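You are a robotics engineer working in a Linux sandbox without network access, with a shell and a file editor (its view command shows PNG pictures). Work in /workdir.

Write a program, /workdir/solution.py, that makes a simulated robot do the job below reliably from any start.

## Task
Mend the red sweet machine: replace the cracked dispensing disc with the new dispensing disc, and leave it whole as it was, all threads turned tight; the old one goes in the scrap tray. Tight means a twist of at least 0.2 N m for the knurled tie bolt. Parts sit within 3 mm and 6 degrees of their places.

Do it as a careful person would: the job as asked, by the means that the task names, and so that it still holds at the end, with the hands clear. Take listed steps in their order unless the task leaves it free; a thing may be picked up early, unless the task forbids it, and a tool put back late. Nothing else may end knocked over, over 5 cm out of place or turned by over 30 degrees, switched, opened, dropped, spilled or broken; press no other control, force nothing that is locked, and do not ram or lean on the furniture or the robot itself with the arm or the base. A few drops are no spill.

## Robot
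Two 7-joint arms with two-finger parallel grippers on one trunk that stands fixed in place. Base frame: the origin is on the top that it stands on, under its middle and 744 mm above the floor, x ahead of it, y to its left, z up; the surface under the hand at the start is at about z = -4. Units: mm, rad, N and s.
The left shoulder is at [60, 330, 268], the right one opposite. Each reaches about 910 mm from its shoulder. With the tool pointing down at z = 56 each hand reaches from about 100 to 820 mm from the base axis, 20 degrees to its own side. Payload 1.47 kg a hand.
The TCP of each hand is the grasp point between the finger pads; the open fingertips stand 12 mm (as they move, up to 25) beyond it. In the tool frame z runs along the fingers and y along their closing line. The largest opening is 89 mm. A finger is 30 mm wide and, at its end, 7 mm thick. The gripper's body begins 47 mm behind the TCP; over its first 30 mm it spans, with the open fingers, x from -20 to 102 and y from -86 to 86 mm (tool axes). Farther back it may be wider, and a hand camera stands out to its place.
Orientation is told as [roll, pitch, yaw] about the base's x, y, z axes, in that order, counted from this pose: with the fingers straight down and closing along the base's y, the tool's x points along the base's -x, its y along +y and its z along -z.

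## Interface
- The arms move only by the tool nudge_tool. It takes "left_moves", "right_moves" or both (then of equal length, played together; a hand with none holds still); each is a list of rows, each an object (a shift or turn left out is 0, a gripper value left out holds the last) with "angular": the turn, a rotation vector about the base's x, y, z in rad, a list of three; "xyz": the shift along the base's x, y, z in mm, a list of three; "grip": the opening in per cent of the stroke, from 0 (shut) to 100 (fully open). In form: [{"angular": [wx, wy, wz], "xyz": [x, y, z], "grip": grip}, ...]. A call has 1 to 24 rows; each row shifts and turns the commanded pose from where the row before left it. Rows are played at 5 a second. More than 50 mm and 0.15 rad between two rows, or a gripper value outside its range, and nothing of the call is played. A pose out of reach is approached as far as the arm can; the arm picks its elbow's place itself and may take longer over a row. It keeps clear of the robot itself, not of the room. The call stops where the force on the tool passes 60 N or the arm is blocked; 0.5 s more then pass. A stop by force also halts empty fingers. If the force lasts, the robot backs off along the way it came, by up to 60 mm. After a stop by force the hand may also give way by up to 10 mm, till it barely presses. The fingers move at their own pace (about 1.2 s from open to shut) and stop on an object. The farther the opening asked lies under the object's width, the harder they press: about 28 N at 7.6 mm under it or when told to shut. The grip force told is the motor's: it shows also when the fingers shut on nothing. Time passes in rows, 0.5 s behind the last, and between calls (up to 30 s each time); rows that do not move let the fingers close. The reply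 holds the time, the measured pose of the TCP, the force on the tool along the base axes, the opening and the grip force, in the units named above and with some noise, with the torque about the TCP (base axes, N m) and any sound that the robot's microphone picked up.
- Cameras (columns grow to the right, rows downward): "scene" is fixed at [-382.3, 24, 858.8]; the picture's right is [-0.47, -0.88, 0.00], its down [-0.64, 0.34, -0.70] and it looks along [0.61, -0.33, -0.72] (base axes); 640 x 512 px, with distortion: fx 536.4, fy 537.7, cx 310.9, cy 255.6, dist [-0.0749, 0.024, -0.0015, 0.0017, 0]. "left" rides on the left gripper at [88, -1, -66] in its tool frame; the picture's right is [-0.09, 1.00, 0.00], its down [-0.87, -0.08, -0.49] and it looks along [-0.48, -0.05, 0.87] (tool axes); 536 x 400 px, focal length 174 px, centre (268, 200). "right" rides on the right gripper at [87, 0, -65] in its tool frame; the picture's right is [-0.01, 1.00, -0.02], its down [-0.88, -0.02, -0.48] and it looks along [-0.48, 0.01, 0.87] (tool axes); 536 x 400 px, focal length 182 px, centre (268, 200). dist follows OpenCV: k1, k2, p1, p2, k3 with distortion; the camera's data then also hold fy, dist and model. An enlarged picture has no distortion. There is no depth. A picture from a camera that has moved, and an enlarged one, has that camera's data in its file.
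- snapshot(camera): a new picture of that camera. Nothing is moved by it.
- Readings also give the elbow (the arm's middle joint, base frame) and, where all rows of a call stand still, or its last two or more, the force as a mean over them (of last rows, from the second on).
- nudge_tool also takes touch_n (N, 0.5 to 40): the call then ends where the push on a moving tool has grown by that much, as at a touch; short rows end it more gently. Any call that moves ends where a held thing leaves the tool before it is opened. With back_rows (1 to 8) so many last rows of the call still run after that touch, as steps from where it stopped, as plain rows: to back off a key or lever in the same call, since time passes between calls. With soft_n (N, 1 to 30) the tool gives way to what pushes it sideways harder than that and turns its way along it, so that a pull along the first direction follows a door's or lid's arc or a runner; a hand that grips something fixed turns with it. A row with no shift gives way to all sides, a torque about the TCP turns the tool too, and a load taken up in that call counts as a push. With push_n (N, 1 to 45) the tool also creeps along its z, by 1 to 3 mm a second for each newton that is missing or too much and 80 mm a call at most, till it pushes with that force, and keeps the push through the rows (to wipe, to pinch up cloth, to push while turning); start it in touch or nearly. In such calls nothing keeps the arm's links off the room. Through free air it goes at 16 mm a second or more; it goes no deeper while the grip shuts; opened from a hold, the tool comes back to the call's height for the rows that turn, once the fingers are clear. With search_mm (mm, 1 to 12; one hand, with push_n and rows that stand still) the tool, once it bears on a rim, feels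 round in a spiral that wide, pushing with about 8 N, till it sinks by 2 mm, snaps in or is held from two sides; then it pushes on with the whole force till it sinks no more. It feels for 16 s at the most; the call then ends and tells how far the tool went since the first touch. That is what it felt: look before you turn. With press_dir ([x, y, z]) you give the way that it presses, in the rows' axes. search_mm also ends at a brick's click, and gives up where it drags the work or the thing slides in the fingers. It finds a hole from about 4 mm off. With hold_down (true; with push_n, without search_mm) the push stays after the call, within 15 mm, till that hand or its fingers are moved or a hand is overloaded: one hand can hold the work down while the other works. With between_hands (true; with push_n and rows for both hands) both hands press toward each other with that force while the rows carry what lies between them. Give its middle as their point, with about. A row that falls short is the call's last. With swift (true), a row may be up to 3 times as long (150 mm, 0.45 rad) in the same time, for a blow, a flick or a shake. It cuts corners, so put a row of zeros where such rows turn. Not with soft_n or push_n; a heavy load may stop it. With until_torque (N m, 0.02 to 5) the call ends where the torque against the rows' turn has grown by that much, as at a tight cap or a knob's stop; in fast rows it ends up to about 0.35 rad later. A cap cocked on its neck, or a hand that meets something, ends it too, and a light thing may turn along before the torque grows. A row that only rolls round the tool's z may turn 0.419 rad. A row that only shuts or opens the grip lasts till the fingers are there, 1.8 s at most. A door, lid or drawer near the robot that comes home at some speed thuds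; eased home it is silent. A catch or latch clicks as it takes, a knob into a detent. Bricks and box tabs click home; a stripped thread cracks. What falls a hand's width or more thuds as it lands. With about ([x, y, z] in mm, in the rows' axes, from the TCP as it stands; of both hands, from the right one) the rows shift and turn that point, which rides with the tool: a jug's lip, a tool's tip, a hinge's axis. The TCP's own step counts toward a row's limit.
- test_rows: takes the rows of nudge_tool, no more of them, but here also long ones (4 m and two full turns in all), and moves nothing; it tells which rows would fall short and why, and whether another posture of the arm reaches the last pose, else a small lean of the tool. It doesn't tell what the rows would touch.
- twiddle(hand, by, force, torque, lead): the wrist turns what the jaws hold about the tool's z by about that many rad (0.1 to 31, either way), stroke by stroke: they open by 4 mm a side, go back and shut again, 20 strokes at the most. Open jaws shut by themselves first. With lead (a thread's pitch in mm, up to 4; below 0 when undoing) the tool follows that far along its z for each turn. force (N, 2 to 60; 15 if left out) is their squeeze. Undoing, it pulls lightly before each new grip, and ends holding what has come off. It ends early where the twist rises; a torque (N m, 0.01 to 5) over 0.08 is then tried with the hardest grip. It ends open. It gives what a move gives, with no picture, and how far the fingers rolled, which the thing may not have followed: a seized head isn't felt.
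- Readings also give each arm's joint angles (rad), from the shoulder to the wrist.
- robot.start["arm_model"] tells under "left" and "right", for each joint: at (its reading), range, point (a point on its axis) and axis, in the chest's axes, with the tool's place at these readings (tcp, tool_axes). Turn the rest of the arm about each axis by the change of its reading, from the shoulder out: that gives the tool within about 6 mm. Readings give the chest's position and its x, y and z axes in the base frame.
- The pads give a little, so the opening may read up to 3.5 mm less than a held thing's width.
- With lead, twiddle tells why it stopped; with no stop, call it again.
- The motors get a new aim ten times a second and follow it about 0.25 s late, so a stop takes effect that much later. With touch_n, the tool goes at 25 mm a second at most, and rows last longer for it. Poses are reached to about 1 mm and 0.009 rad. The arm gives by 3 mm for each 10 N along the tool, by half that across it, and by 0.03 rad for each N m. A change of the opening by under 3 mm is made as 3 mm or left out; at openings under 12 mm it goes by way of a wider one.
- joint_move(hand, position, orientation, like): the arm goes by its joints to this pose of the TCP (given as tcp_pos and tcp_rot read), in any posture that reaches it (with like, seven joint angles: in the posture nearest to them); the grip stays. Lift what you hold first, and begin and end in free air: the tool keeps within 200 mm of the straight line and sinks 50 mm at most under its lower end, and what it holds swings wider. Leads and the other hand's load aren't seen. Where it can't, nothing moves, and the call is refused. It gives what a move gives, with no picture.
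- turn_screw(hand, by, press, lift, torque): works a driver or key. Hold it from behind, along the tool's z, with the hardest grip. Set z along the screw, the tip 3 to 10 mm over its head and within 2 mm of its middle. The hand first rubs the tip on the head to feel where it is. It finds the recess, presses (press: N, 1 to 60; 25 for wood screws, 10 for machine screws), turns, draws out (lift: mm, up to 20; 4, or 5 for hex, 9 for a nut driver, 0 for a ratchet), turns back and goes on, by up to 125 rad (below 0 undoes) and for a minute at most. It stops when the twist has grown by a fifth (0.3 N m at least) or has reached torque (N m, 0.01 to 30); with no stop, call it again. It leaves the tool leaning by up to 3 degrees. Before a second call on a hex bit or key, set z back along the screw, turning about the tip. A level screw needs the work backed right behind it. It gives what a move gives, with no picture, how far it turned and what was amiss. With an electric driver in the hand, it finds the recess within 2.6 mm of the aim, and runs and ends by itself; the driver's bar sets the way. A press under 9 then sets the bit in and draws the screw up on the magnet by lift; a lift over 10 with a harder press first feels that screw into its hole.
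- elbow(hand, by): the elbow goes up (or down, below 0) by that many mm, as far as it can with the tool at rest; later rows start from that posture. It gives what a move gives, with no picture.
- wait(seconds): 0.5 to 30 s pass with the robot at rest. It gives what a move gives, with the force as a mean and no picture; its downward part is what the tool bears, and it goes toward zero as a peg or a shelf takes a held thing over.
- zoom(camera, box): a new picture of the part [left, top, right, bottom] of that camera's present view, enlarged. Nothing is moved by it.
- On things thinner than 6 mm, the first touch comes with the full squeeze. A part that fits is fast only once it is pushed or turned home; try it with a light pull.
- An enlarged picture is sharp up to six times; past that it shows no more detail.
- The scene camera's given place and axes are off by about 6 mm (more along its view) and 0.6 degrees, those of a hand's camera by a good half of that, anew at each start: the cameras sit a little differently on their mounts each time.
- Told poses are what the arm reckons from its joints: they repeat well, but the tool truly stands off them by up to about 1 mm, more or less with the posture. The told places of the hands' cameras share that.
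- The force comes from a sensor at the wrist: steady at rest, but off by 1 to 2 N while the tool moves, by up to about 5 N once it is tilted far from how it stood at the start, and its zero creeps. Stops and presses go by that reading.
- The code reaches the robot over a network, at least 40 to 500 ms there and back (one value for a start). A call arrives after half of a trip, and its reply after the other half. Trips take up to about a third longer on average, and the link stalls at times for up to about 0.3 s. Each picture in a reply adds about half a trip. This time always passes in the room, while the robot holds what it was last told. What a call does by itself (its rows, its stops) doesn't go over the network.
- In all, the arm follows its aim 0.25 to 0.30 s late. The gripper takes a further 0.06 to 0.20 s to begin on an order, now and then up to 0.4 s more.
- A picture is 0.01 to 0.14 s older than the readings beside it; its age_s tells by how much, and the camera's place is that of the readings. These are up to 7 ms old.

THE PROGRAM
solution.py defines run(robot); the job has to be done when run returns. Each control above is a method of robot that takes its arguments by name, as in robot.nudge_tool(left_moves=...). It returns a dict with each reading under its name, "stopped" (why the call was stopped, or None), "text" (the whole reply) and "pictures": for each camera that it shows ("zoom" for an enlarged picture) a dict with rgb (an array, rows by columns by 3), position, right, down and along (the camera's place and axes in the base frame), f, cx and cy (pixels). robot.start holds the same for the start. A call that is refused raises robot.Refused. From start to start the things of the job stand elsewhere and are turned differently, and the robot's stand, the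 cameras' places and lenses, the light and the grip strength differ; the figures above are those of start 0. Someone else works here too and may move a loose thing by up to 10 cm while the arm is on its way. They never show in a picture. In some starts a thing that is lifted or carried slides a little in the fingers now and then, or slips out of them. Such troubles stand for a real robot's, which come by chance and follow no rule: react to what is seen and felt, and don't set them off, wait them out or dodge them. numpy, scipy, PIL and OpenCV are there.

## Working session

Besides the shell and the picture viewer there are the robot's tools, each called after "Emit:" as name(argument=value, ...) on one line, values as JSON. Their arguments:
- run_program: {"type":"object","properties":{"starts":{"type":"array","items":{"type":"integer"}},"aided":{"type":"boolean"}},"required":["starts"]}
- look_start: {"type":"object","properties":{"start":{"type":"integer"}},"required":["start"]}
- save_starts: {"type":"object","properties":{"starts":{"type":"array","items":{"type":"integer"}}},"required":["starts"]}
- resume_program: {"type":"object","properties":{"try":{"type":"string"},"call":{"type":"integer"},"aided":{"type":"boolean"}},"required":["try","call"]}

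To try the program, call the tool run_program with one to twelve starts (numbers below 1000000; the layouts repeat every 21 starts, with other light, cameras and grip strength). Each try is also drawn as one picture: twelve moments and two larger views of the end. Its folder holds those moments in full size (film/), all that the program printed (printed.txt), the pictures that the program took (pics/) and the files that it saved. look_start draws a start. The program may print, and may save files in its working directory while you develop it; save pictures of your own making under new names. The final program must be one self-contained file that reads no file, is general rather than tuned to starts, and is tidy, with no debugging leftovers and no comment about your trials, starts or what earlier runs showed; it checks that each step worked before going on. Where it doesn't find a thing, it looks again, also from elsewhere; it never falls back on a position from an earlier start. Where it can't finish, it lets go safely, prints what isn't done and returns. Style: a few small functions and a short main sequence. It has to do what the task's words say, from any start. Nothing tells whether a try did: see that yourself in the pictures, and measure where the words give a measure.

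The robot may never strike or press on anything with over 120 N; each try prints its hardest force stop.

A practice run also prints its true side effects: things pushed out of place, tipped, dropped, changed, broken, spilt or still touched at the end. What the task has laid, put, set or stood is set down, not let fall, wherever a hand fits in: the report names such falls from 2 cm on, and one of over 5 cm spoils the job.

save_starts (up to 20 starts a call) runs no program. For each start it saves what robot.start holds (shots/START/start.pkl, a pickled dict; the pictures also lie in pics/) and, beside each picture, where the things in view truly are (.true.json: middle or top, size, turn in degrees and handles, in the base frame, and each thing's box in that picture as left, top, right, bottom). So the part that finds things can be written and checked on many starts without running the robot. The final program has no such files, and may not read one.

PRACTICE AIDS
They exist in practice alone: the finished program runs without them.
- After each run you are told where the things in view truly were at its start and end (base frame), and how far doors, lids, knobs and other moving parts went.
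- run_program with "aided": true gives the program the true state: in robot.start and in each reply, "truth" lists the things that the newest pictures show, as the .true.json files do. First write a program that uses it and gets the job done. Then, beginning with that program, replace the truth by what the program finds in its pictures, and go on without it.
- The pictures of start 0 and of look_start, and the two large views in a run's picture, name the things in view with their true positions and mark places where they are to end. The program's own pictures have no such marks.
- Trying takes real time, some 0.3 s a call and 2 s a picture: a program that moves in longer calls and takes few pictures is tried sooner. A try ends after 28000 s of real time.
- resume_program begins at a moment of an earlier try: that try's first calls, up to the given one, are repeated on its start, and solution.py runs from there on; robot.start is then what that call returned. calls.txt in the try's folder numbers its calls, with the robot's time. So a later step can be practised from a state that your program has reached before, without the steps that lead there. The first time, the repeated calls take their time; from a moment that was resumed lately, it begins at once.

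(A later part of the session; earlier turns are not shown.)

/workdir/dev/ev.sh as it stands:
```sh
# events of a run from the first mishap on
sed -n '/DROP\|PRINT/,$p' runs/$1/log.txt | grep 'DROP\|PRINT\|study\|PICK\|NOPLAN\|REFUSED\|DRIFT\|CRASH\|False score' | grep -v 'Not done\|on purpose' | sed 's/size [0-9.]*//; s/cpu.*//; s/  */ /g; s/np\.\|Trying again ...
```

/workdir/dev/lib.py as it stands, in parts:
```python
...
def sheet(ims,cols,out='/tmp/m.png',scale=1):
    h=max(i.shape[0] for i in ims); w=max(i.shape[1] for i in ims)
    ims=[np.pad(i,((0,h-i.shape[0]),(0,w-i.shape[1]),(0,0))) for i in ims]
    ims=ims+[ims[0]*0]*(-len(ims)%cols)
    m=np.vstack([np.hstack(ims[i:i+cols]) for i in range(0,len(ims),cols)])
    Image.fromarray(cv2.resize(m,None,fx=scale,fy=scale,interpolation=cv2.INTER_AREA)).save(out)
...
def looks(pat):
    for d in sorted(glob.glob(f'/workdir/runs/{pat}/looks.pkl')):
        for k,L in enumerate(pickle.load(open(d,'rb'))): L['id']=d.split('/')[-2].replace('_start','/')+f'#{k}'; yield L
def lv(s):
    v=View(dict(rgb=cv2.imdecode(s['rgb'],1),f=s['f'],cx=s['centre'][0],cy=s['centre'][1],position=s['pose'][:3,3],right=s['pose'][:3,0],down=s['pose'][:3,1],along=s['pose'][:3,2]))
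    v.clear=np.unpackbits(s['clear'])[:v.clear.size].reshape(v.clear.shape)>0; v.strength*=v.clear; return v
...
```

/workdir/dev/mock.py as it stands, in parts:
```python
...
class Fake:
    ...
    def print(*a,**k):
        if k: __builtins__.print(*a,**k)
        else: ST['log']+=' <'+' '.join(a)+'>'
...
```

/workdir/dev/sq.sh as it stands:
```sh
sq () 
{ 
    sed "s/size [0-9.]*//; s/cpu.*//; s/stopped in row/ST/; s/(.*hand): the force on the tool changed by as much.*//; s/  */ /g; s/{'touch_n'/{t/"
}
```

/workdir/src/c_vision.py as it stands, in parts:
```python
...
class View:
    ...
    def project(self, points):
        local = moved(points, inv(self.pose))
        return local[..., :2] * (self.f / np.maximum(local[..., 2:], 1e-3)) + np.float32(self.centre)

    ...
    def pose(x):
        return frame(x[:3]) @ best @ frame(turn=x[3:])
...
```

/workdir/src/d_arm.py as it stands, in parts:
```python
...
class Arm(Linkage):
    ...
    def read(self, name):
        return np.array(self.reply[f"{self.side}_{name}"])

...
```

Emit:
run_program(starts=[106,113,114,115,116,117,118,120], aided=true)

```text
start 106: the program ran to its end; ended at 947 s after 426 calls; force stops 0; side effects: none; picture: runs/029_start106/film.png
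truly, at the start (base frame, mm): sweet machine body middle [440.0, -162.0, 54.0], turned 131.0 degrees; new dispensing disc middle [291.0, -65.0, 9.0], turned -139.0 degrees; brush plate middle [434.0, -168.0, 108.0], turned 131.0 degrees; globe collar middle [434.0, -168.0, 99.0], turned 131.0 degrees; sweet machine globe middle [434.0, -168.0, 150.0], turned 131.0 degrees; sweet machine lid middle [434.0, -168.0, 206.0], turned 131.0 degrees; knurled tie bolt middle [434.0, -168.0, 170.0], turned 131.0 degrees; cracked dispensing disc middle [434.0, -168.0, 96.0], turned 131.0 degrees; gum scrap top [139.0, 87.0, -2.0], turned 140.0 degrees
truly, at the end (base frame, mm): sweet machine body middle [440.0, -164.0, 54.0], turned 132.0 degrees; new dispensing disc middle [389.0, 37.0, 9.0], turned 150.0 degrees; brush plate middle [-102.0, -132.0, 8.0], turned 0.0 degrees; globe collar middle [617.0, -162.0, 12.0], turned -56.0 degrees; sweet machine globe middle [270.0, -282.0, 38.0], turned 10.0 degrees; sweet machine lid middle [274.0, -13.0, 15.0], turned 169.0 degrees; knurled tie bolt middle [82.0, -129.0, 4.0], turned 84.0 degrees; cracked dispensing disc middle [433.0, -170.0, 96.0], turned 132.0 degrees; gum scrap top [139.0, 87.0, -2.0], turned 140.0 degrees; scrap tray middle [139.0, 87.0, 9.0], turned 140.0 degrees
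Trying again: the arm does not get into the posture that it needs.
Trying again: the arm does not get into the posture that it needs.
Trying again: the globe slipped out of the fingers.
Trying again: the globe slipped out of the fingers.
Trying again: the arm does not get into the posture that it needs.
Trying again: the arm does not get into the posture that it needs.
calls 410 t 946.5 cpu 316

start 113: the program ran to its end; ended at 2080 s after 621 calls; force stops 0; side effects: none; picture: runs/029_start113/film.png
truly, at the start (base frame, mm): sweet machine body middle [193.0, -176.0, 51.0], turned 72.0 degrees; new dispensing disc middle [205.0, 8.0, 7.0], turned 57.0 degrees; brush plate middle [185.0, -173.0, 105.0], turned 72.0 degrees; globe collar middle [185.0, -173.0, 95.0], turned 72.0 degrees; sweet machine globe middle [185.0, -173.0, 146.0], turned 72.0 degrees; sweet machine lid middle [185.0, -173.0, 202.0], turned 72.0 degrees; knurled tie bolt middle [185.0, -173.0, 166.0], turned 72.0 degrees; cracked dispensing disc middle [185.0, -173.0, 93.0], turned 72.0 degrees
truly, at the end (base frame, mm): sweet machine body middle [193.0, -175.0, 51.0], turned 72.0 degrees; new dispensing disc middle [-154.0, -60.0, 7.0], turned 12.0 degrees; brush plate middle [185.0, -173.0, 105.0], turned 72.0 degrees; globe collar middle [185.0, -171.0, 95.0], turned 72.0 degrees; sweet machine globe middle [-123.0, 93.0, 56.0], turned -50.0 degrees; sweet machine lid middle [254.0, 3.0, 12.0], turned 67.0 degrees; knurled tie bolt middle [158.0, -591.0, 2.0], turned 141.0 degrees; cracked dispensing disc middle [185.0, -172.0, 93.0], turned 71.0 degrees; gum scrap top [87.0, 161.0, -3.0], turned 96.0 degrees
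Trying again: the arm does not get into the posture that it needs.
Trying again: the arm does not get into the posture that it needs.
Trying again: the globe is lost.
Trying again: the globe is lost.
Trying again: the globe is lost.
CRASH RuntimeError('budget')
calls 621 t 2079.5 cpu 923

start 114: the program ran to its end; ended at 2220 s after 621 calls; force stops 0; side effects: none; picture: runs/029_start114/film.png
truly, at the start (base frame, mm): sweet machine body middle [472.0, 49.0, 52.0], turned 31.0 degrees; new dispensing disc middle [527.0, 387.0, 9.0], turned 62.0 degrees; brush plate middle [468.0, 57.0, 106.0], turned 31.0 degrees; globe collar middle [468.0, 57.0, 96.0], turned 31.0 degrees; sweet machine globe middle [468.0, 57.0, 147.0], turned 31.0 degrees; sweet machine lid middle [468.0, 57.0, 202.0], turned 31.0 degrees; knurled tie bolt middle [468.0, 57.0, 166.0], turned 31.0 degrees; cracked dispensing disc middle [468.0, 57.0, 94.0], turned 31.0 degrees; gum scrap top [391.0, 531.0, -2.0], turned 101.0 degrees; leaflet middle [218.0, 23.0, 136.0], turned 78.0 degrees
truly, at the end (base frame, mm): sweet machine body middle [469.0, 51.0, 52.0], turned 32.0 degrees; new dispensing disc middle [552.0, 241.0, 9.0], turned 165.0 degrees; brush plate middle [465.0, 58.0, 106.0], turned 32.0 degrees; globe collar middle [463.0, 59.0, 96.0], turned 32.0 degrees; sweet machine globe middle [262.0, 382.0, 57.0], turned -139.0 degrees; sweet machine lid middle [442.0, -148.0, 14.0], turned -59.0 degrees; knurled tie bolt middle [407.0, 343.0, 4.0], turned -130.0 degrees; cracked dispensing disc middle [465.0, 58.0, 94.0], turned 33.0 degrees; gum scrap top [391.0, 531.0, -2.0], turned 101.0 degrees; bolt stand middle [595.0, 491.0, 24.0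], turned 109.0 degrees; scrap tray middle [391.0, 531.0, 8.0], turned 101.0 degrees
Trying again: the globe is lost.
Trying again: the globe is lost.
Trying again: the globe is lost.
Trying again: the globe is lost.
CRASH RuntimeError('budget')
calls 621 t 2219.7 cpu 1001

start 115: the program ran to its end; ended at 2083 s after 628 calls; force stops 0; side effects: none; picture: runs/029_start115/film.png
truly, at the start (base frame, mm): sweet machine body middle [311.0, -73.0, 48.0], turned 44.0 degrees; new dispensing disc middle [308.0, 145.0, 5.0], turned -172.0 degrees; brush plate middle [305.0, -67.0, 100.0], turned 44.0 degrees; globe collar middle [305.0, -67.0, 91.0], turned 44.0 degrees; sweet machine globe middle [305.0, -67.0, 140.0], turned 44.0 degrees; sweet machine lid middle [305.0, -67.0, 194.0], turned 44.0 degrees; knurled tie bolt middle [305.0, -67.0, 159.0], turned 44.0 degrees; cracked dispensing disc middle [305.0, -67.0, 88.0], turned 44.0 degrees; gum scrap top [116.0, 107.0, -5.0], turned 120.0 degrees
truly, at the end (base frame, mm): sweet machine body middle [310.0, -73.0, 48.0], turned 44.0 degrees; new dispensing disc middle [479.0, -29.0, 5.0], turned 145.0 degrees; brush plate middle [305.0, -67.0, 100.0], turned 44.0 degrees; globe collar middle [306.0, -68.0, 91.0], turned 46.0 degrees; sweet machine globe middle [594.0, -260.0, 53.0], turned 44.0 degrees; sweet machine lid middle [397.0, 85.0, 10.0], turned 44.0 degrees; knurled tie bolt middle [468.0, -185.0, 0.0], turned 38.0 degrees; cracked dispensing disc middle [304.0, -67.0, 88.0], turned 44.0 degrees; gum scrap top [116.0, 107.0, -5.0], turned 120.0 degrees
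Trying again: the globe is lost.
Trying again: the globe is lost.
CRASH RuntimeError('budget')
calls 622 t 2083.0 cpu 1396

start 116: the program ran to its end; ended at 2136 s after 622 calls; force stops 0; side effects: none; picture: runs/029_start116/film.png
truly, at the start (base frame, mm): sweet machine body middle [201.0, 67.0, 55.0], turned -29.0 degrees; new dispensing disc middle [-13.0, 197.0, 12.0], turned 134.0 degrees; brush plate middle [205.0, 74.0, 109.0], turned -29.0 degrees; globe collar middle [205.0, 74.0, 99.0], turned -29.0 degrees; sweet machine globe middle [205.0, 74.0, 150.0], turned -29.0 degrees; sweet machine lid middle [205.0, 74.0, 205.0], turned -29.0 degrees; knurled tie bolt middle [205.0, 74.0, 169.0], turned -29.0 degrees; cracked dispensing disc middle [205.0, 74.0, 97.0], turned -29.0 degrees; gum scrap top [224.0, -208.0, 1.0], turned -103.0 degrees; leaflet middle [469.0, 357.0, 136.0], turned -77.0 degrees
truly, at the end (base frame, mm): sweet machine body middle [200.0, 67.0, 55.0], turned -29.0 degrees; new dispensing disc middle [381.0, -24.0, 12.0], turned -150.0 degrees; brush plate middle [204.0, 74.0, 109.0], turned -29.0 degrees; globe collar middle [205.0, 74.0, 99.0], turned -27.0 degrees; sweet machine globe middle [283.0, 293.0, 60.0], turned 42.0 degrees; sweet machine lid middle [521.0, 20.0, 17.0], turned 17.0 degrees; knurled tie bolt middle [403.0, -162.0, 7.0], turned 108.0 degrees; cracked dispensing disc middle [204.0, 74.0, 97.0], turned -29.0 degrees; gum scrap top [224.0, -208.0, 1.0], turned -103.0 degrees; box of custard powder middle [125.0, -843.0, 30.0], turned -93.0 degrees; tin of garden peas middle [30.0, -866.0, 23.0], turned -79.0 degrees
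Trying again: the globe is lost.
Trying again: the globe is lost.
Trying again: the globe is lost.
CRASH RuntimeError('budget')
calls 621 t 2134.8 cpu 838

start 117: the program ran to its end; ended at 1973 s after 621 calls; force stops 0; side effects: none; picture: runs/029_start117/film.png
truly, at the start (base frame, mm): sweet machine body middle [474.0, -196.0, 55.0], turned -13.0 degrees; new dispensing disc middle [643.0, -360.0, 11.0], turned -13.0 degrees; brush plate middle [476.0, -187.0, 109.0], turned -13.0 degrees; globe collar middle [476.0, -187.0, 100.0], turned -13.0 degrees; sweet machine globe middle [476.0, -187.0, 151.0], turned -13.0 degrees; sweet machine lid middle [476.0, -187.0, 207.0], turned -13.0 degrees; knurled tie bolt middle [476.0, -187.0, 171.0], turned -13.0 degrees; cracked dispensing disc middle [476.0, -187.0, 97.0], turned -13.0 degrees; gum scrap top [882.0, -245.0, 0.0], turned -12.0 degrees; leaflet middle [429.0, 101.0, 136.0], turned -6.0 degrees
truly, at the end (base frame, mm): sweet machine body middle [472.0, -197.0, 55.0], turned -13.0 degrees; new dispensing disc middle [541.0, -378.0, 11.0], turned -32.0 degrees; brush plate middle [474.0, -188.0, 109.0], turned -13.0 degrees; globe collar middle [473.0, -187.0, 100.0], turned -14.0 degrees; sweet machine globe middle [646.0, -410.0, 60.0], turned -83.0 degrees; sweet machine lid middle [346.0, -331.0, 16.0], turned -12.0 degrees; knurled tie bolt middle [270.0, -130.0, 6.0], turned -136.0 degrees; cracked dispensing disc middle [473.0, -188.0, 97.0], turned -13.0 degrees; gum scrap top [882.0, -245.0, 0.0], turned -12.0 degrees
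Trying again: the globe is lost.
Trying again: the globe is lost.
Trying again: the globe is lost.
Trying again: the globe is lost.
CRASH RuntimeError('budget')
calls 621 t 1973.1 cpu 978

start 118: the program ran to its end; ended at 1797 s after 646 calls; force stops 0; side effects: none; picture: runs/029_start118/film.png
truly, at the start (base frame, mm): sweet machine body middle [181.0, -147.0, 49.0], turned -174.0 degrees; new dispensing disc middle [-35.0, -231.0, 6.0], turned 15.0 degrees; brush plate middle [182.0, -156.0, 102.0], turned -174.0 degrees; globe collar middle [182.0, -156.0, 92.0], turned -174.0 degrees; sweet machine globe middle [182.0, -156.0, 142.0], turned -174.0 degrees; sweet machine lid middle [182.0, -156.0, 197.0], turned -174.0 degrees; knurled tie bolt middle [182.0, -156.0, 161.0], turned -174.0 degrees; cracked dispensing disc middle [182.0, -156.0, 90.0], turned -174.0 degrees; gum scrap top [227.0, -381.0, -5.0], turned -86.0 degrees; scrap tray middle [227.0, -381.0, 6.0], turned -86.0 degrees; leaflet middle [349.0, 304.0, 125.0], turned -72.0 degrees
truly, at the end (base frame, mm): sweet machine body middle [181.0, -148.0, 49.0], turned -174.0 degrees; new dispensing disc middle [408.0, -107.0, 6.0], turned 148.0 degrees; brush plate middle [182.0, -157.0, 102.0], turned -175.0 degrees; globe collar middle [181.0, -155.0, 92.0], turned -175.0 degrees; sweet machine globe middle [186.0, -154.0, 148.0], turned -178.0 degrees; sweet machine lid middle [567.0, -61.0, 11.0], turned -157.0 degrees; knurled tie bolt middle [163.0, 43.0, 1.0], turned -41.0 degrees; cracked dispensing disc middle [181.0, -157.0, 90.0], turned -174.0 degrees; gum scrap top [227.0, -381.0, -5.0], turned -86.0 degrees; bolt stand middle [53.0, -447.0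, 26.0], turned 114.0 degrees
Trying again: the globe is lost.
Trying again: the globe is lost.
CRASH RuntimeError('budget')
calls 621 t 1796.8 cpu 825

start 120: the program ran to its end; ended at 1897 s after 627 calls; force stops 0; side effects: none; picture: runs/029_start120/film.png
truly, at the start (base frame, mm): sweet machine body middle [424.0, -326.0, 46.0], turned 15.0 degrees; new dispensing disc middle [458.0, -61.0, 4.0], turned 16.0 degrees; brush plate middle [422.0, -318.0, 98.0], turned 15.0 degrees; globe collar middle [422.0, -318.0, 89.0], turned 15.0 degrees; sweet machine globe middle [422.0, -318.0, 138.0], turned 15.0 degrees; sweet machine lid middle [422.0, -318.0, 191.0], turned 15.0 degrees; knurled tie bolt middle [422.0, -318.0, 157.0], turned 15.0 degrees; cracked dispensing disc middle [422.0, -318.0, 87.0], turned 15.0 degrees; gum scrap top [351.0, 75.0, -5.0], turned 82.0 degrees
truly, at the end (base frame, mm): sweet machine body middle [424.0, -325.0, 46.0], turned 16.0 degrees; new dispensing disc middle [374.0, -126.0, 4.0], turned 13.0 degrees; brush plate middle [421.0, -317.0, 98.0], turned 16.0 degrees; globe collar middle [423.0, -317.0, 89.0], turned 16.0 degrees; sweet machine globe middle [216.0, -32.0, 51.0], turned 86.0 degrees; sweet machine lid middle [510.0, -154.0, 9.0], turned 62.0 degrees; knurled tie bolt middle [394.0, -521.0, 0.0], turned 174.0 degrees; cracked dispensing disc middle [421.0, -317.0, 87.0], turned 16.0 degrees; gum scrap top [351.0, 75.0, -5.0], turned 82.0 degrees; scrap tray middle [351.0, 75.0, 6.0], turned 82.0 degrees
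Trying again: the globe is lost.
Trying again: the globe is lost.
Trying again: the globe is lost.
CRASH RuntimeError('budget')
calls 622 t 1896.5 cpu 862
```

```bash
cd /workdir; for s in 106 113 114 115 116 117 118 120; do echo "#### $s"; bash dev/ev.sh 029_start$s 90 | grep -v 'REFUSED\|lid OK\|bolt OK\|is lost' | awk '!(/study globe/ && n++>2)' | head -34 | cut -c1-120; done
```

```text
#### 106
88 183.2 DROP new disc upset
218.7 study new disc wide 0.51 close 0.57 tilt 0 (False_, False) err [-0.86 0.47 4.82] tilt 0 z [-5.0, 24.0]
273.6 PRINT new disc OK
299.5 PRINT the arm does not get into the posture that it needs.
363.5 PICK askew globe 42.97183463481177 err [-1.03 2.1 -0.14] tilt 0 z [107.0, 193.0]
397.5 DROP globe upset
464.3 study globe wide 0.22 close 0.24 tilt 11 (True_, False) err [ 0.37 -0.61 -0.03] tilt 11 z [100.0, 214.0]
481.5 PICK askew globe 11.248684611359517 err [ 0.37 -0.61 -0.03] tilt 11 z [100.0, 214.0]
511.2 PRINT the arm does not get into the posture that it needs.
552.1 PRINT the globe slipped out of the fingers.
592.6 study globe wide 0.26 close 0.26 tilt 0 (False_, False) err [ 0.36 0.24 -0.3 ] tilt 0 z [-5.0, 81.0]
618.9 PRINT the globe slipped out of the fingers.
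655.0 study globe wide 0.27 close 0.28 tilt 0 (False_, False) err [0.07 0.47 0.34] tilt 0 z [-5.0, 81.0]
689.0 DRIFT 2 gap -3 [1.06 1.03 0.18 0.57 0.14 1.54 1.62] [1.06 1.04 0.18 0.56 0.14 1.55 1.62]
689.0 PRINT globe OK
695.1 PICK askew collar 42.97183463481175 err [ 0.3 0.62 -0.02] tilt 0 z [81.0, 116.0]
699.9 DROP collar upset
754.1 study collar wide 0.38 close 0.36 tilt 0 (False_, False) err [ 0.73 -0.01 -0.12] tilt 0 z [81.0, 116.0]
773.1 PRINT the arm does not get into the posture that it needs.
816.0 PRINT collar OK
818.5 PICK askew brush plate 42.97183463481175 err [ 2.7 -0.83 -0.14] tilt 1 z [95.0, 123.0]
830.6 DROP brush plate upset
875.2 study brush plate wide 0.28 close 0.39 tilt 0 (False_, False) err [ 0.12 -0.47 0.38] tilt 1 z [94.0, 123.0]
891.0 PRINT the arm does not get into the posture that it needs.
946.5 PRINT brush plate OK
#### 113
82 192.9 DROP new disc upset
96 226.6 study new disc wide 0.47 close 0.32 tilt 0 (False_, False) err [-1.96 1.62 3.09] tilt 0 z [-7.0, 22.0]
263.1 study new disc wide 0.48 close 0.31 tilt 0 (False_, False) err [-2.38 1.45 3.81] tilt 0 z [-7.0, 22.0]
438.4 study new disc wide 0.28 close 0.00 tilt 68 (False, False) err [-702.45 -170.41 31.1 ] tilt 0 z [-7.0, 22.0]
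570.3 PRINT the arm does not get into the posture that it needs.
694.1 PRINT new disc OK
758.5 PICK askew globe 42.97183463481175 err [-0.96 -0.72 0.11] tilt 0 z [104.0, 189.0]
792.6 DROP globe upset
1774.9 study globe wide 0.18 close 0.12 tilt 50 (True_, False) err [-317.96 -259.58 -23.31] tilt 90 z [-32.0, 145.0]
2079.5 CRASH Traceback (most recent call last):
_arm['n'] = 0; _log('PRINT', part.name, 'OK' if persist(room, take_off, part) else 'FAILED')
#### 114
89 218.1 DROP new disc upset
259.6 study new disc wide 0.50 close 0.60 tilt 0 (False_, False) err [ 1.09 -0.23 -0.16] tilt 0 z [-6.0, 23.0]
297.0 PRINT new disc OK
360.6 PICK askew globe 42.97183463481175 err [ 1.27 -2.32 -0.27] tilt 0 z [104.0, 189.0]
394.5 DROP globe upset
1158.7 study globe wide 0.22 close 0.10 tilt 61 (True_, False) err [-134.29 -797.23 -15.1 ] tilt 90 z [-28.0, 143.0]
2219.7 CRASH Traceback (most recent call last):
_arm['n'] = 0; _log('PRINT', part.name, 'OK' if persist(room, take_off, part) else 'FAILED')
#### 115
81 175.3 DROP new disc upset
95 205.6 study new disc wide 0.31 close 0.31 tilt 0 (False_, False) err [ 1.69 1.36 -2.21] tilt 0 z [-9.0, 19.0]
240.0 study new disc wide 0.29 close 0.32 tilt 0 (False_, False) err [-0.34 1.46 -1.94] tilt 0 z [-9.0, 19.0]
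268.3 study new disc wide 0.36 close 0.32 tilt 0 (False_, False) err [ 1.97 1.81 -1.94] tilt 0 z [-9.0, 19.0]
356.6 study new disc wide 0.29 close 0.21 tilt 120 (True_, False) err [-176.83 -116.46 4.62] tilt 0 z [-9.0, 19.0]
397.9 study new disc wide 0.29 close 0.34 tilt 97 (True_, False) err [ 317.88 -233.16 4.98] tilt 0 z [-9.0, 19.0]
431.2 study new disc wide 0.31 close 0.05 tilt 151 (True_, True) err [ -54.59 -345.87 31.27] tilt 0 z [-9.0, 19.0]
551.8 study new disc wide 0.27 close 0.17 tilt 130 (True_, True) err [-456.02 11.52 11.96] tilt 0 z [-9.0, 19.0]
551.8 study new disc wide 0.53 close 0.00 tilt 43 (False, False) err [-285.5 -814.09 -11.63] tilt 0 z [-9.0, 19.0]
551.8 study new disc wide 0.52 close 0.00 tilt 11 (False, False) err [ 259.56 -551.61 44.68] tilt 0 z [-9.0, 19.0]
551.8 study new disc wide 0.54 close 0.00 tilt 10 (False, False) err [ 318.19 -584.42 33.46] tilt 0 z [-9.0, 19.0]
551.8 study new disc wide 0.58 close 0.00 tilt 43 (False, False) err [ -78.39 -983.77 52.43] tilt 0 z [-9.0, 19.0]
551.8 NOPLAN new disc
1008.7 study new disc wide 0.55 close 0.04 tilt 115 (True_, False) err [480.27 -63.93 29.84] tilt 0 z [-9.0, 19.0]
1046.9 study new disc wide 0.28 close 0.00 tilt 62 (False, False) err [ 146.39 -538.69 2.58] tilt 0 z [-9.0, 19.0]
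1076.3 study new disc wide 0.55 close 0.61 tilt 0 (False_, False) err [ 0.55 -0.52 0.38] tilt 0 z [-9.0, 19.0]
1105.3 PRINT new disc OK
1161.7 PICK askew globe 42.97183463481175 err [1.12 0.27 0.43] tilt 0 z [99.0, 182.0]
1184.3 DROP globe upset
1502.7 study globe wide 0.22 close 0.08 tilt 51 (True_, False) err [-518.81 585.13 -12.54] tilt 90 z [-31.0, 136.0]
2001.0 study globe wide 0.19 close 0.09 tilt 110 (True_, False) err [ -63.6 -527.75 -14.08] tilt 90 z [-31.0, 136.0]
2083.0 CRASH Traceback (most recent call last):
_arm['n'] = 0; _log('PRINT', part.name, 'OK' if persist(room, take_off, part) else 'FAILED')
#### 116
82 207.7 DROP new disc upset
99 258.4 study new disc wide 0.47 close 0.00 tilt 0 (False, False) err [-1.4 -1.85 0.76] tilt 0 z [-3.0, 26.0]
324.5 study new disc wide 0.62 close 0.00 tilt 1 (False, False) err [-2.7 -1.25 -0.52] tilt 0 z [-3.0, 26.0]
418.2 study new disc wide 0.26 close 0.36 tilt 122 (True_, True) err [444.67 122.15 60.83] tilt 0 z [-3.0, 26.0]
418.2 NOPLAN new disc
494.3 study new disc wide 0.32 close 0.27 tilt 114 (True_, False) err [164.19 147.83 6.48] tilt 0 z [-3.0, 26.0]
556.7 study new disc wide 0.28 close 0.08 tilt 130 (True_, True) err [143.65 268.61 64.89] tilt 0 z [-3.0, 26.0]
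691.7 study new disc wide 0.55 close 0.62 tilt 0 (False_, False) err [-0.87 -0.18 -0.14] tilt 0 z [-3.0, 26.0]
738.7 PRINT new disc OK
805.3 PICK askew globe 42.97183463481175 err [0.18 1.03 0.46] tilt 0 z [107.0, 192.0]
835.8 DROP globe upset
1852.6 study globe wide 0.17 close 0.11 tilt 52 (True_, False) err [-248.92 492.43 -29.2 ] tilt 90 z [-13.0, 134.0]
2134.8 CRASH Traceback (most recent call last):
_arm['n'] = 0; _log('PRINT', part.name, 'OK' if persist(room, take_off, part) else 'FAILED')
#### 117
81 174.6 DROP new disc upset
96 214.9 study new disc wide 0.56 close 0.59 tilt 0 (False_, False) err [-0.83 0.93 -0.76] tilt 0 z [-4.0, 26.0]
246.4 PRINT new disc OK
301.1 PICK askew globe 42.97183463481175 err [ 1.61 1.53 -1.3 ] tilt 0 z [108.0, 194.0]
326.7 DROP globe upset
365.6 study globe wide 0.33 close 0.00 tilt 86 (False, False) err [ 218.6 -144.78 85.69] tilt 90 z [-26.0, 146.0]
477.0 study globe wide 0.22 close 0.08 tilt 94 (True_, False) err [246.12 65.17 -95.78] tilt 90 z [-26.0, 146.0]
548.8 study globe wide 0.24 close 0.00 tilt 31 (False, False) err [539.26 508.51 -41.21] tilt 90 z [-26.0, 146.0]
1973.1 CRASH Traceback (most recent call last):
_arm['n'] = 0; _log('PRINT', part.name, 'OK' if persist(room, take_off, part) else 'FAILED')
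#### 118
91 185.2 DROP new disc upset
195.1 study new disc wide 0.63 close 0.00 tilt 1 (False, False) err [ 3.42 2.78 -3.8 ] tilt 0 z [-9.0, 20.0]
209.9 study new disc wide 0.58 close 0.00 tilt 1 (False, False) err [ 1.42 -0.67 -9.06] tilt 0 z [-9.0, 20.0]
356.9 study new disc wide 0.34 close 0.33 tilt 115 (True_, False) err [217.41 508.51 40.77] tilt 0 z [-9.0, 20.0]
483.7 NOPLAN new disc
511.9 study new disc wide 0.28 close 0.00 tilt 59 (False, False) err [134.12 514.41 -2.52] tilt 0 z [-9.0, 20.0]
548.6 study new disc wide 0.31 close 0.00 tilt 53 (False, False) err [113.53 494. 0.95] tilt 0 z [-9.0, 20.0]
716.2 study new disc wide 0.35 close 0.45 tilt 0 (False_, False) err [ 1.46 -1.02 -6.11] tilt 0 z [-9.0, 20.0]
834.0 PRINT new disc OK
886.6 PICK askew globe 42.97183463481176 err [ 1.17 1.34 -0.35] tilt 0 z [100.0, 184.0]
918.2 DROP globe upset
1741.1 study globe wide 0.17 close 0.10 tilt 45 (True_, False) err [-124.37 -173.37 -130.09] tilt 8 z [96.0, 201.0]
1796.8 CRASH Traceback (most recent call last):
_arm['n'] = 0; _log('PRINT', part.name, 'OK' if persist(room, take_off, part) else 'FAILED')
#### 120
87 191.7 DROP new disc upset
224.1 study new disc wide 0.35 close 0.28 tilt 0 (False_, False) err [ 3.75 -0.25 7.73] tilt 0 z [-10.0, 18.0]
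259.9 study new disc wide 0.34 close 0.28 tilt 0 (False_, False) err [ 3.18 -1.01 7.45] tilt 0 z [-10.0, 18.0]
333.5 study new disc wide 0.29 close 0.00 tilt 59 (False, False) err [-302.58 361.22 15.57] tilt 0 z [-10.0, 18.0]
396.8 study new disc wide 0.42 close 0.00 tilt 48 (False, False) err [-577.72 203.59 64.6 ] tilt 0 z [-10.0, 18.0]
396.8 study new disc wide 0.49 close 0.00 tilt 47 (False, False) err [-560.32 186.65 89.61] tilt 0 z [-10.0, 18.0]
520.0 PRINT new disc OK
578.0 PICK askew globe 42.97183463481175 err [-1.83 -1.37 0.12] tilt 0 z [97.0, 179.0]
601.6 measure globe False score 0.13 [165.37 -43.06 51.3 ] yaw -0.0 moved [0. 0. 0.] err [ -9.35 -11.06 0.3 ] tilt 90 z 
601.6 DROP globe upset
1017.5 study globe wide 0.17 close 0.24 tilt 90 (True_, False) err [-0.52 -1.75 -0.22] tilt 90 z [-29.0, 131.0]
1017.5 NOPLAN globe
1527.5 study globe wide 0.20 close 0.04 tilt 45 (True_, False) err [-98.49 444.46 -11.73] tilt 90 z [-29.0, 131.0]
1688.7 study globe wide 0.22 close 0.00 tilt 32 (False, False) err [-156.24 332.04 -3.61] tilt 90 z [-29.0, 131.0]
1896.5 NOPLAN globe
1896.5 CRASH Traceback (most recent call last):
_arm['n'] = 0; _log('PRINT', part.name, 'OK' if persist(room, take_off, part) else 'FAILED')
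```

```bash
cd /workdir && source dev/sq.sh; awk '$2>272 && $2<301 || $2>607 && $2<620 || $2>762 && $2<775' runs/029_start106/log.txt | sq | sed 's/T \[[^]]*\]//; s/it found no way there; nothing moved//' | cut -c1-150; cat > /tmp/t.py <<'E'
exec(open('/workdir/dev/lib.py').read())
ims=[]; seen=set()
for L in looks('029_*'):
    if L['name']!='globe' or L['id'][:7] in seen or L['id'][4:7] in('106','113','116','115'): continue
    if L['id'][4:7]=='120' and 'rough' not in L: continue
    seen.add(L['id'][:7]); t=L['truth']['sweet machine globe']; print(L['id'],t)
    for s in L['shots']:
        v=lv(s); c=np.array(t['centre']); p=v.project(c[None])[0]; r=90*v.f/norm(c-v.pose[:3,3])
        ims.append(cv2.resize(cv2.getRectSubPix(v.rgb,(int(2*r),)*2,tuple(map(float,p))),(270,270),interpolation=cv2.INTER_CUBIC))
sheet(ims,3)
E
python3 /tmp/t.py
```

```text
132 272.3 . nudge l 1r [0. 0. 0.] 0.00 > [389.1 36. 35.5] F [-0.2 -0.1 0.2]  w 38.1 
133 273.6 . nudge l 4r [ 0. 0. 110.1] 0.00 > [388.7 36.2 146.3] F [-0.1 0. 0.1]  w 38.5 
134 273.6 measure new disc True score 0.63 [389.54 36.22 -5.33] yaw -90.1 moved [ 0.36 -0.44 -0.18] err [ 0.54 -0.78 0.72] true yaw 150.0 tilt 0 z [-5
134 273.6 PRINT new disc OK
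134 273.6 ===== take_off tie bolt
135 276.6 . joint l [ 0.83 -0.03 -0.01 1.92 0.79 0.62 2.06] > [ 431.1 -154.7 396. ] F [0.1 0.3 0.2]  w 38.1 
136 276.6 measure tie bolt True score 0.55 [ 434.67 -169.05 231.36] yaw -78.7 moved [ 0.7 -1.15 0. ] err [ 0.67 -0.05 -0.19] true yaw -53.0 tilt 0 z [
137 278.4 . nudge l 4r [ 0.9 -0.8 -122.7] 0.02 > [ 432.5 -154.7 273.2] F [ 0.2 0.4 -0.2]  w 43.1 
138 280.2 . nudge l 6r [ -0.5 -0.8 -21.9] -0.00 {t: 4} > [ 431.6 -155.4 250.7] F [-0.3 0. 0.4]  w 43.1 
139 281.6 . nudge l 1r [0. 0. 0.] 0.00 > [ 431.2 -155.6 251.1] F [-0.7 -0.2 0.3]  w 29.9 
140 283.1 . nudge l 1r [ 0. 0. 10.] 0.00 > [ 431.4 -156.6 262.4] F [ 0.3 0.2 -0.6]  w 29.9 
141 286.5 . nudge l 10r [ -0.2 1. 133.2] -0.00 > [ 432.2 -154.4 394.5] F [ 0.1 0. -0.8]  w 29.9 
142 292.4 . joint l [0.82 0.07 0.05 1.75 0.73 0.67 2.14] > [ 421.8 -201.9 415.2] F [ 0.1 0. -0.4]  w 29.9 
143 293.7 . joint l [0.52 0.35 0.52 1.65 0.55 0.47 2.21] > [ 429.3 -272.5 348.4] F [-0.1 0.1 -1.2]  w 29.9 
143 293.7 REFUSED joint_move [-0.32 0.62 1.57 2.18 -1.15 0.54 0.66] [ 277.24 -196.57 231.72] 
144 295.4 . joint l [0.31 0.4 0.93 1.7 0.11 0.39 2.59] > [ 343.6 -311.7 363.5] F [-0.1 0. -1.2]  w 29.9 
144 295.4 REFUSED joint_move [-0.49 0.87 1.76 2.14 -1.2 0.81 0.56] [ 337.37 -158.14 270.93] 
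145 297.8 . joint l [0.17 0.6 1.11 2. 0.43 0.9 1.31] > [ 128.4 -194.3 174.7] F [-0.1 -0.8 -0.8]  w 29.9 
146 299.5 . joint l [-0.21 1.14 1.75 2.26 -0.38 0.88 2.07] > [ 50. -133.9 252.5] F [-0.2 0.1 -1. ]  w 29.9 
146 299.5 REFUSED joint_move [-0.65 1.13 1.74 2.57 -1.47 0.73 0.49] [221.19 -92.2 170.07] 
146 299.5 REFUSED joint_move [-0.65 1.13 1.74 2.57 -1.47 0.73 0.49] [221.19 -92.2 170.07] 
146 299.5 REFUSED joint_move [-0.65 1.13 1.74 2.57 -1.47 0.73 0.49] [221.19 -92.2 170.07] 
146 299.5 PRINT Trying again: the arm does not get into the posture that it needs.
262 607.7 . joint l [ 0.34 0.14 0.59 2.1 -0.13 0.79 -0.67] > [374.7 -76.1 172.1] F [ 0.1 -0.4 -0.3]  w 24.0 
263 610.4 . joint l [ 0.41 0.66 0.98 1.45 -0.31 1.52 -2.27] > [ 265. -168.3 214.6] F [ 0.2 -0.1 0.1]  w 24.0 
264 610.4 measure globe True score 0.31 [ 233.74 -212.12 -5.02] yaw -179.7 moved [-0.62 -0.08 -0.2 ] err [-0.26 -0.12 0.06] true yaw 42.0 tilt 0 z [-5
265 612.6 . nudge l 3r [ -0.1 0.1 -93.4] 0.00 > [ 264.9 -168.7 120.8] F [ 0.2 -0.2 0.1]  w 24.0 
266 614.4 . nudge l 6r [ -0. 0.5 -21.6] -0.01 {t: 4} > [ 265.2 -168.2 99.1] F [ 0.4 -0.2 0.1]  w 24.0 
267 615.8 . nudge l 1r [0. 0. 0.] 0.00 > [ 265.3 -168. 99.6] F [-0.1 -0.2 0.1]  w 4.4 
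268 616.5 . nudge l 1r [ 0. 0. 10.] 0.00 > [ 265.1 -167.3 108.9] F [ 0.1 0.1 -0.8]  w 4.0 
269 618.9 . nudge l 8r [ 0.2 -0.7 105.7] -0.00 > [ 265.5 -168.7 215. ] F [ 0.1 -0.3 0.2]  w 0.0 ST 8 (left hand): the held thing left the tool; the co
269 618.9 PRINT Trying again: the globe slipped out of the fingers.
330 765.0 . joint l [ 0.96 0.85 -0.04 0.75 0.03 1.54 -1.77] > [ 456.5 -216.6 241.1] F [ 0.3 -0.2 0.2]  w 44.9 
331 765.0 measure collar True score 0.50 [ 435.83 -169.77 81.42] yaw 133.8 moved [ 0.56 0.11 -0. ] err [0.83 0.23 0.07] true yaw 132.0 tilt 0 z [81.0,
332 766.9 . nudge l 3r [ 1. 0.2 -92.8] -0.00 > [ 457.5 -216.4 148.3] F [ 0.3 -0.3 -0.2]  w 30.8 
333 768.7 . nudge l 6r [ 0. 0. -22.] 0.01 {t: 4} > [ 457.7 -216.3 126.1] F [ 0.3 -0.2 -0.2]  w 30.8 
334 770.0 . nudge l 1r [0. 0. 0.] 0.00 > [ 457.6 -216.5 126.3] F [-0.3 -0.5 0.5]  w 18.5 
335 770.8 . nudge l 1r [ 0. 0. 10.] 0.00 > [ 457.6 -216. 135.8] F [-0.1 -0.1 -1. ]  w 18.5 
336 773.1 . nudge l 8r [ 0. -0.5 105.5] 0.00 > [ 457.5 -217.5 241.9] F [-0.3 0.1 -1.1]  w 18.5 
336 773.1 PRINT Trying again: the arm does not get into the posture that it needs.
029/114#2 {'name': 'sweet machine globe', 'centre': [262.0, 382.0, 57.0], 'size': [126.0, 123.0, 85.0], 'yaw': -139.0, 'tilt': 90, 'foot_top_z': [-28.0, 143.0]}
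029/117#2 {'name': 'sweet machine globe', 'centre': [646.0, -410.0, 60.0], 'size': [128.0, 125.0, 86.0], 'yaw': -83.0, 'tilt': 90, 'foot_top_z': [-26.0, 146.0]}
029/118#30 {'name': 'sweet machine globe', 'centre': [186.0, -154.0, 148.0], 'size': [125.0, 122.0, 84.0], 'yaw': -178.0, 'tilt': 8, 'foot_top_z': [96.0, 201.0]}
029/120#35 {'name': 'sweet machine globe', 'centre': [216.0, -32.0, 51.0], 'size': [122.0, 119.0, 82.0], 'yaw': 86.0, 'tilt': 90, 'foot_top_z': [-29.0, 131.0]}
```

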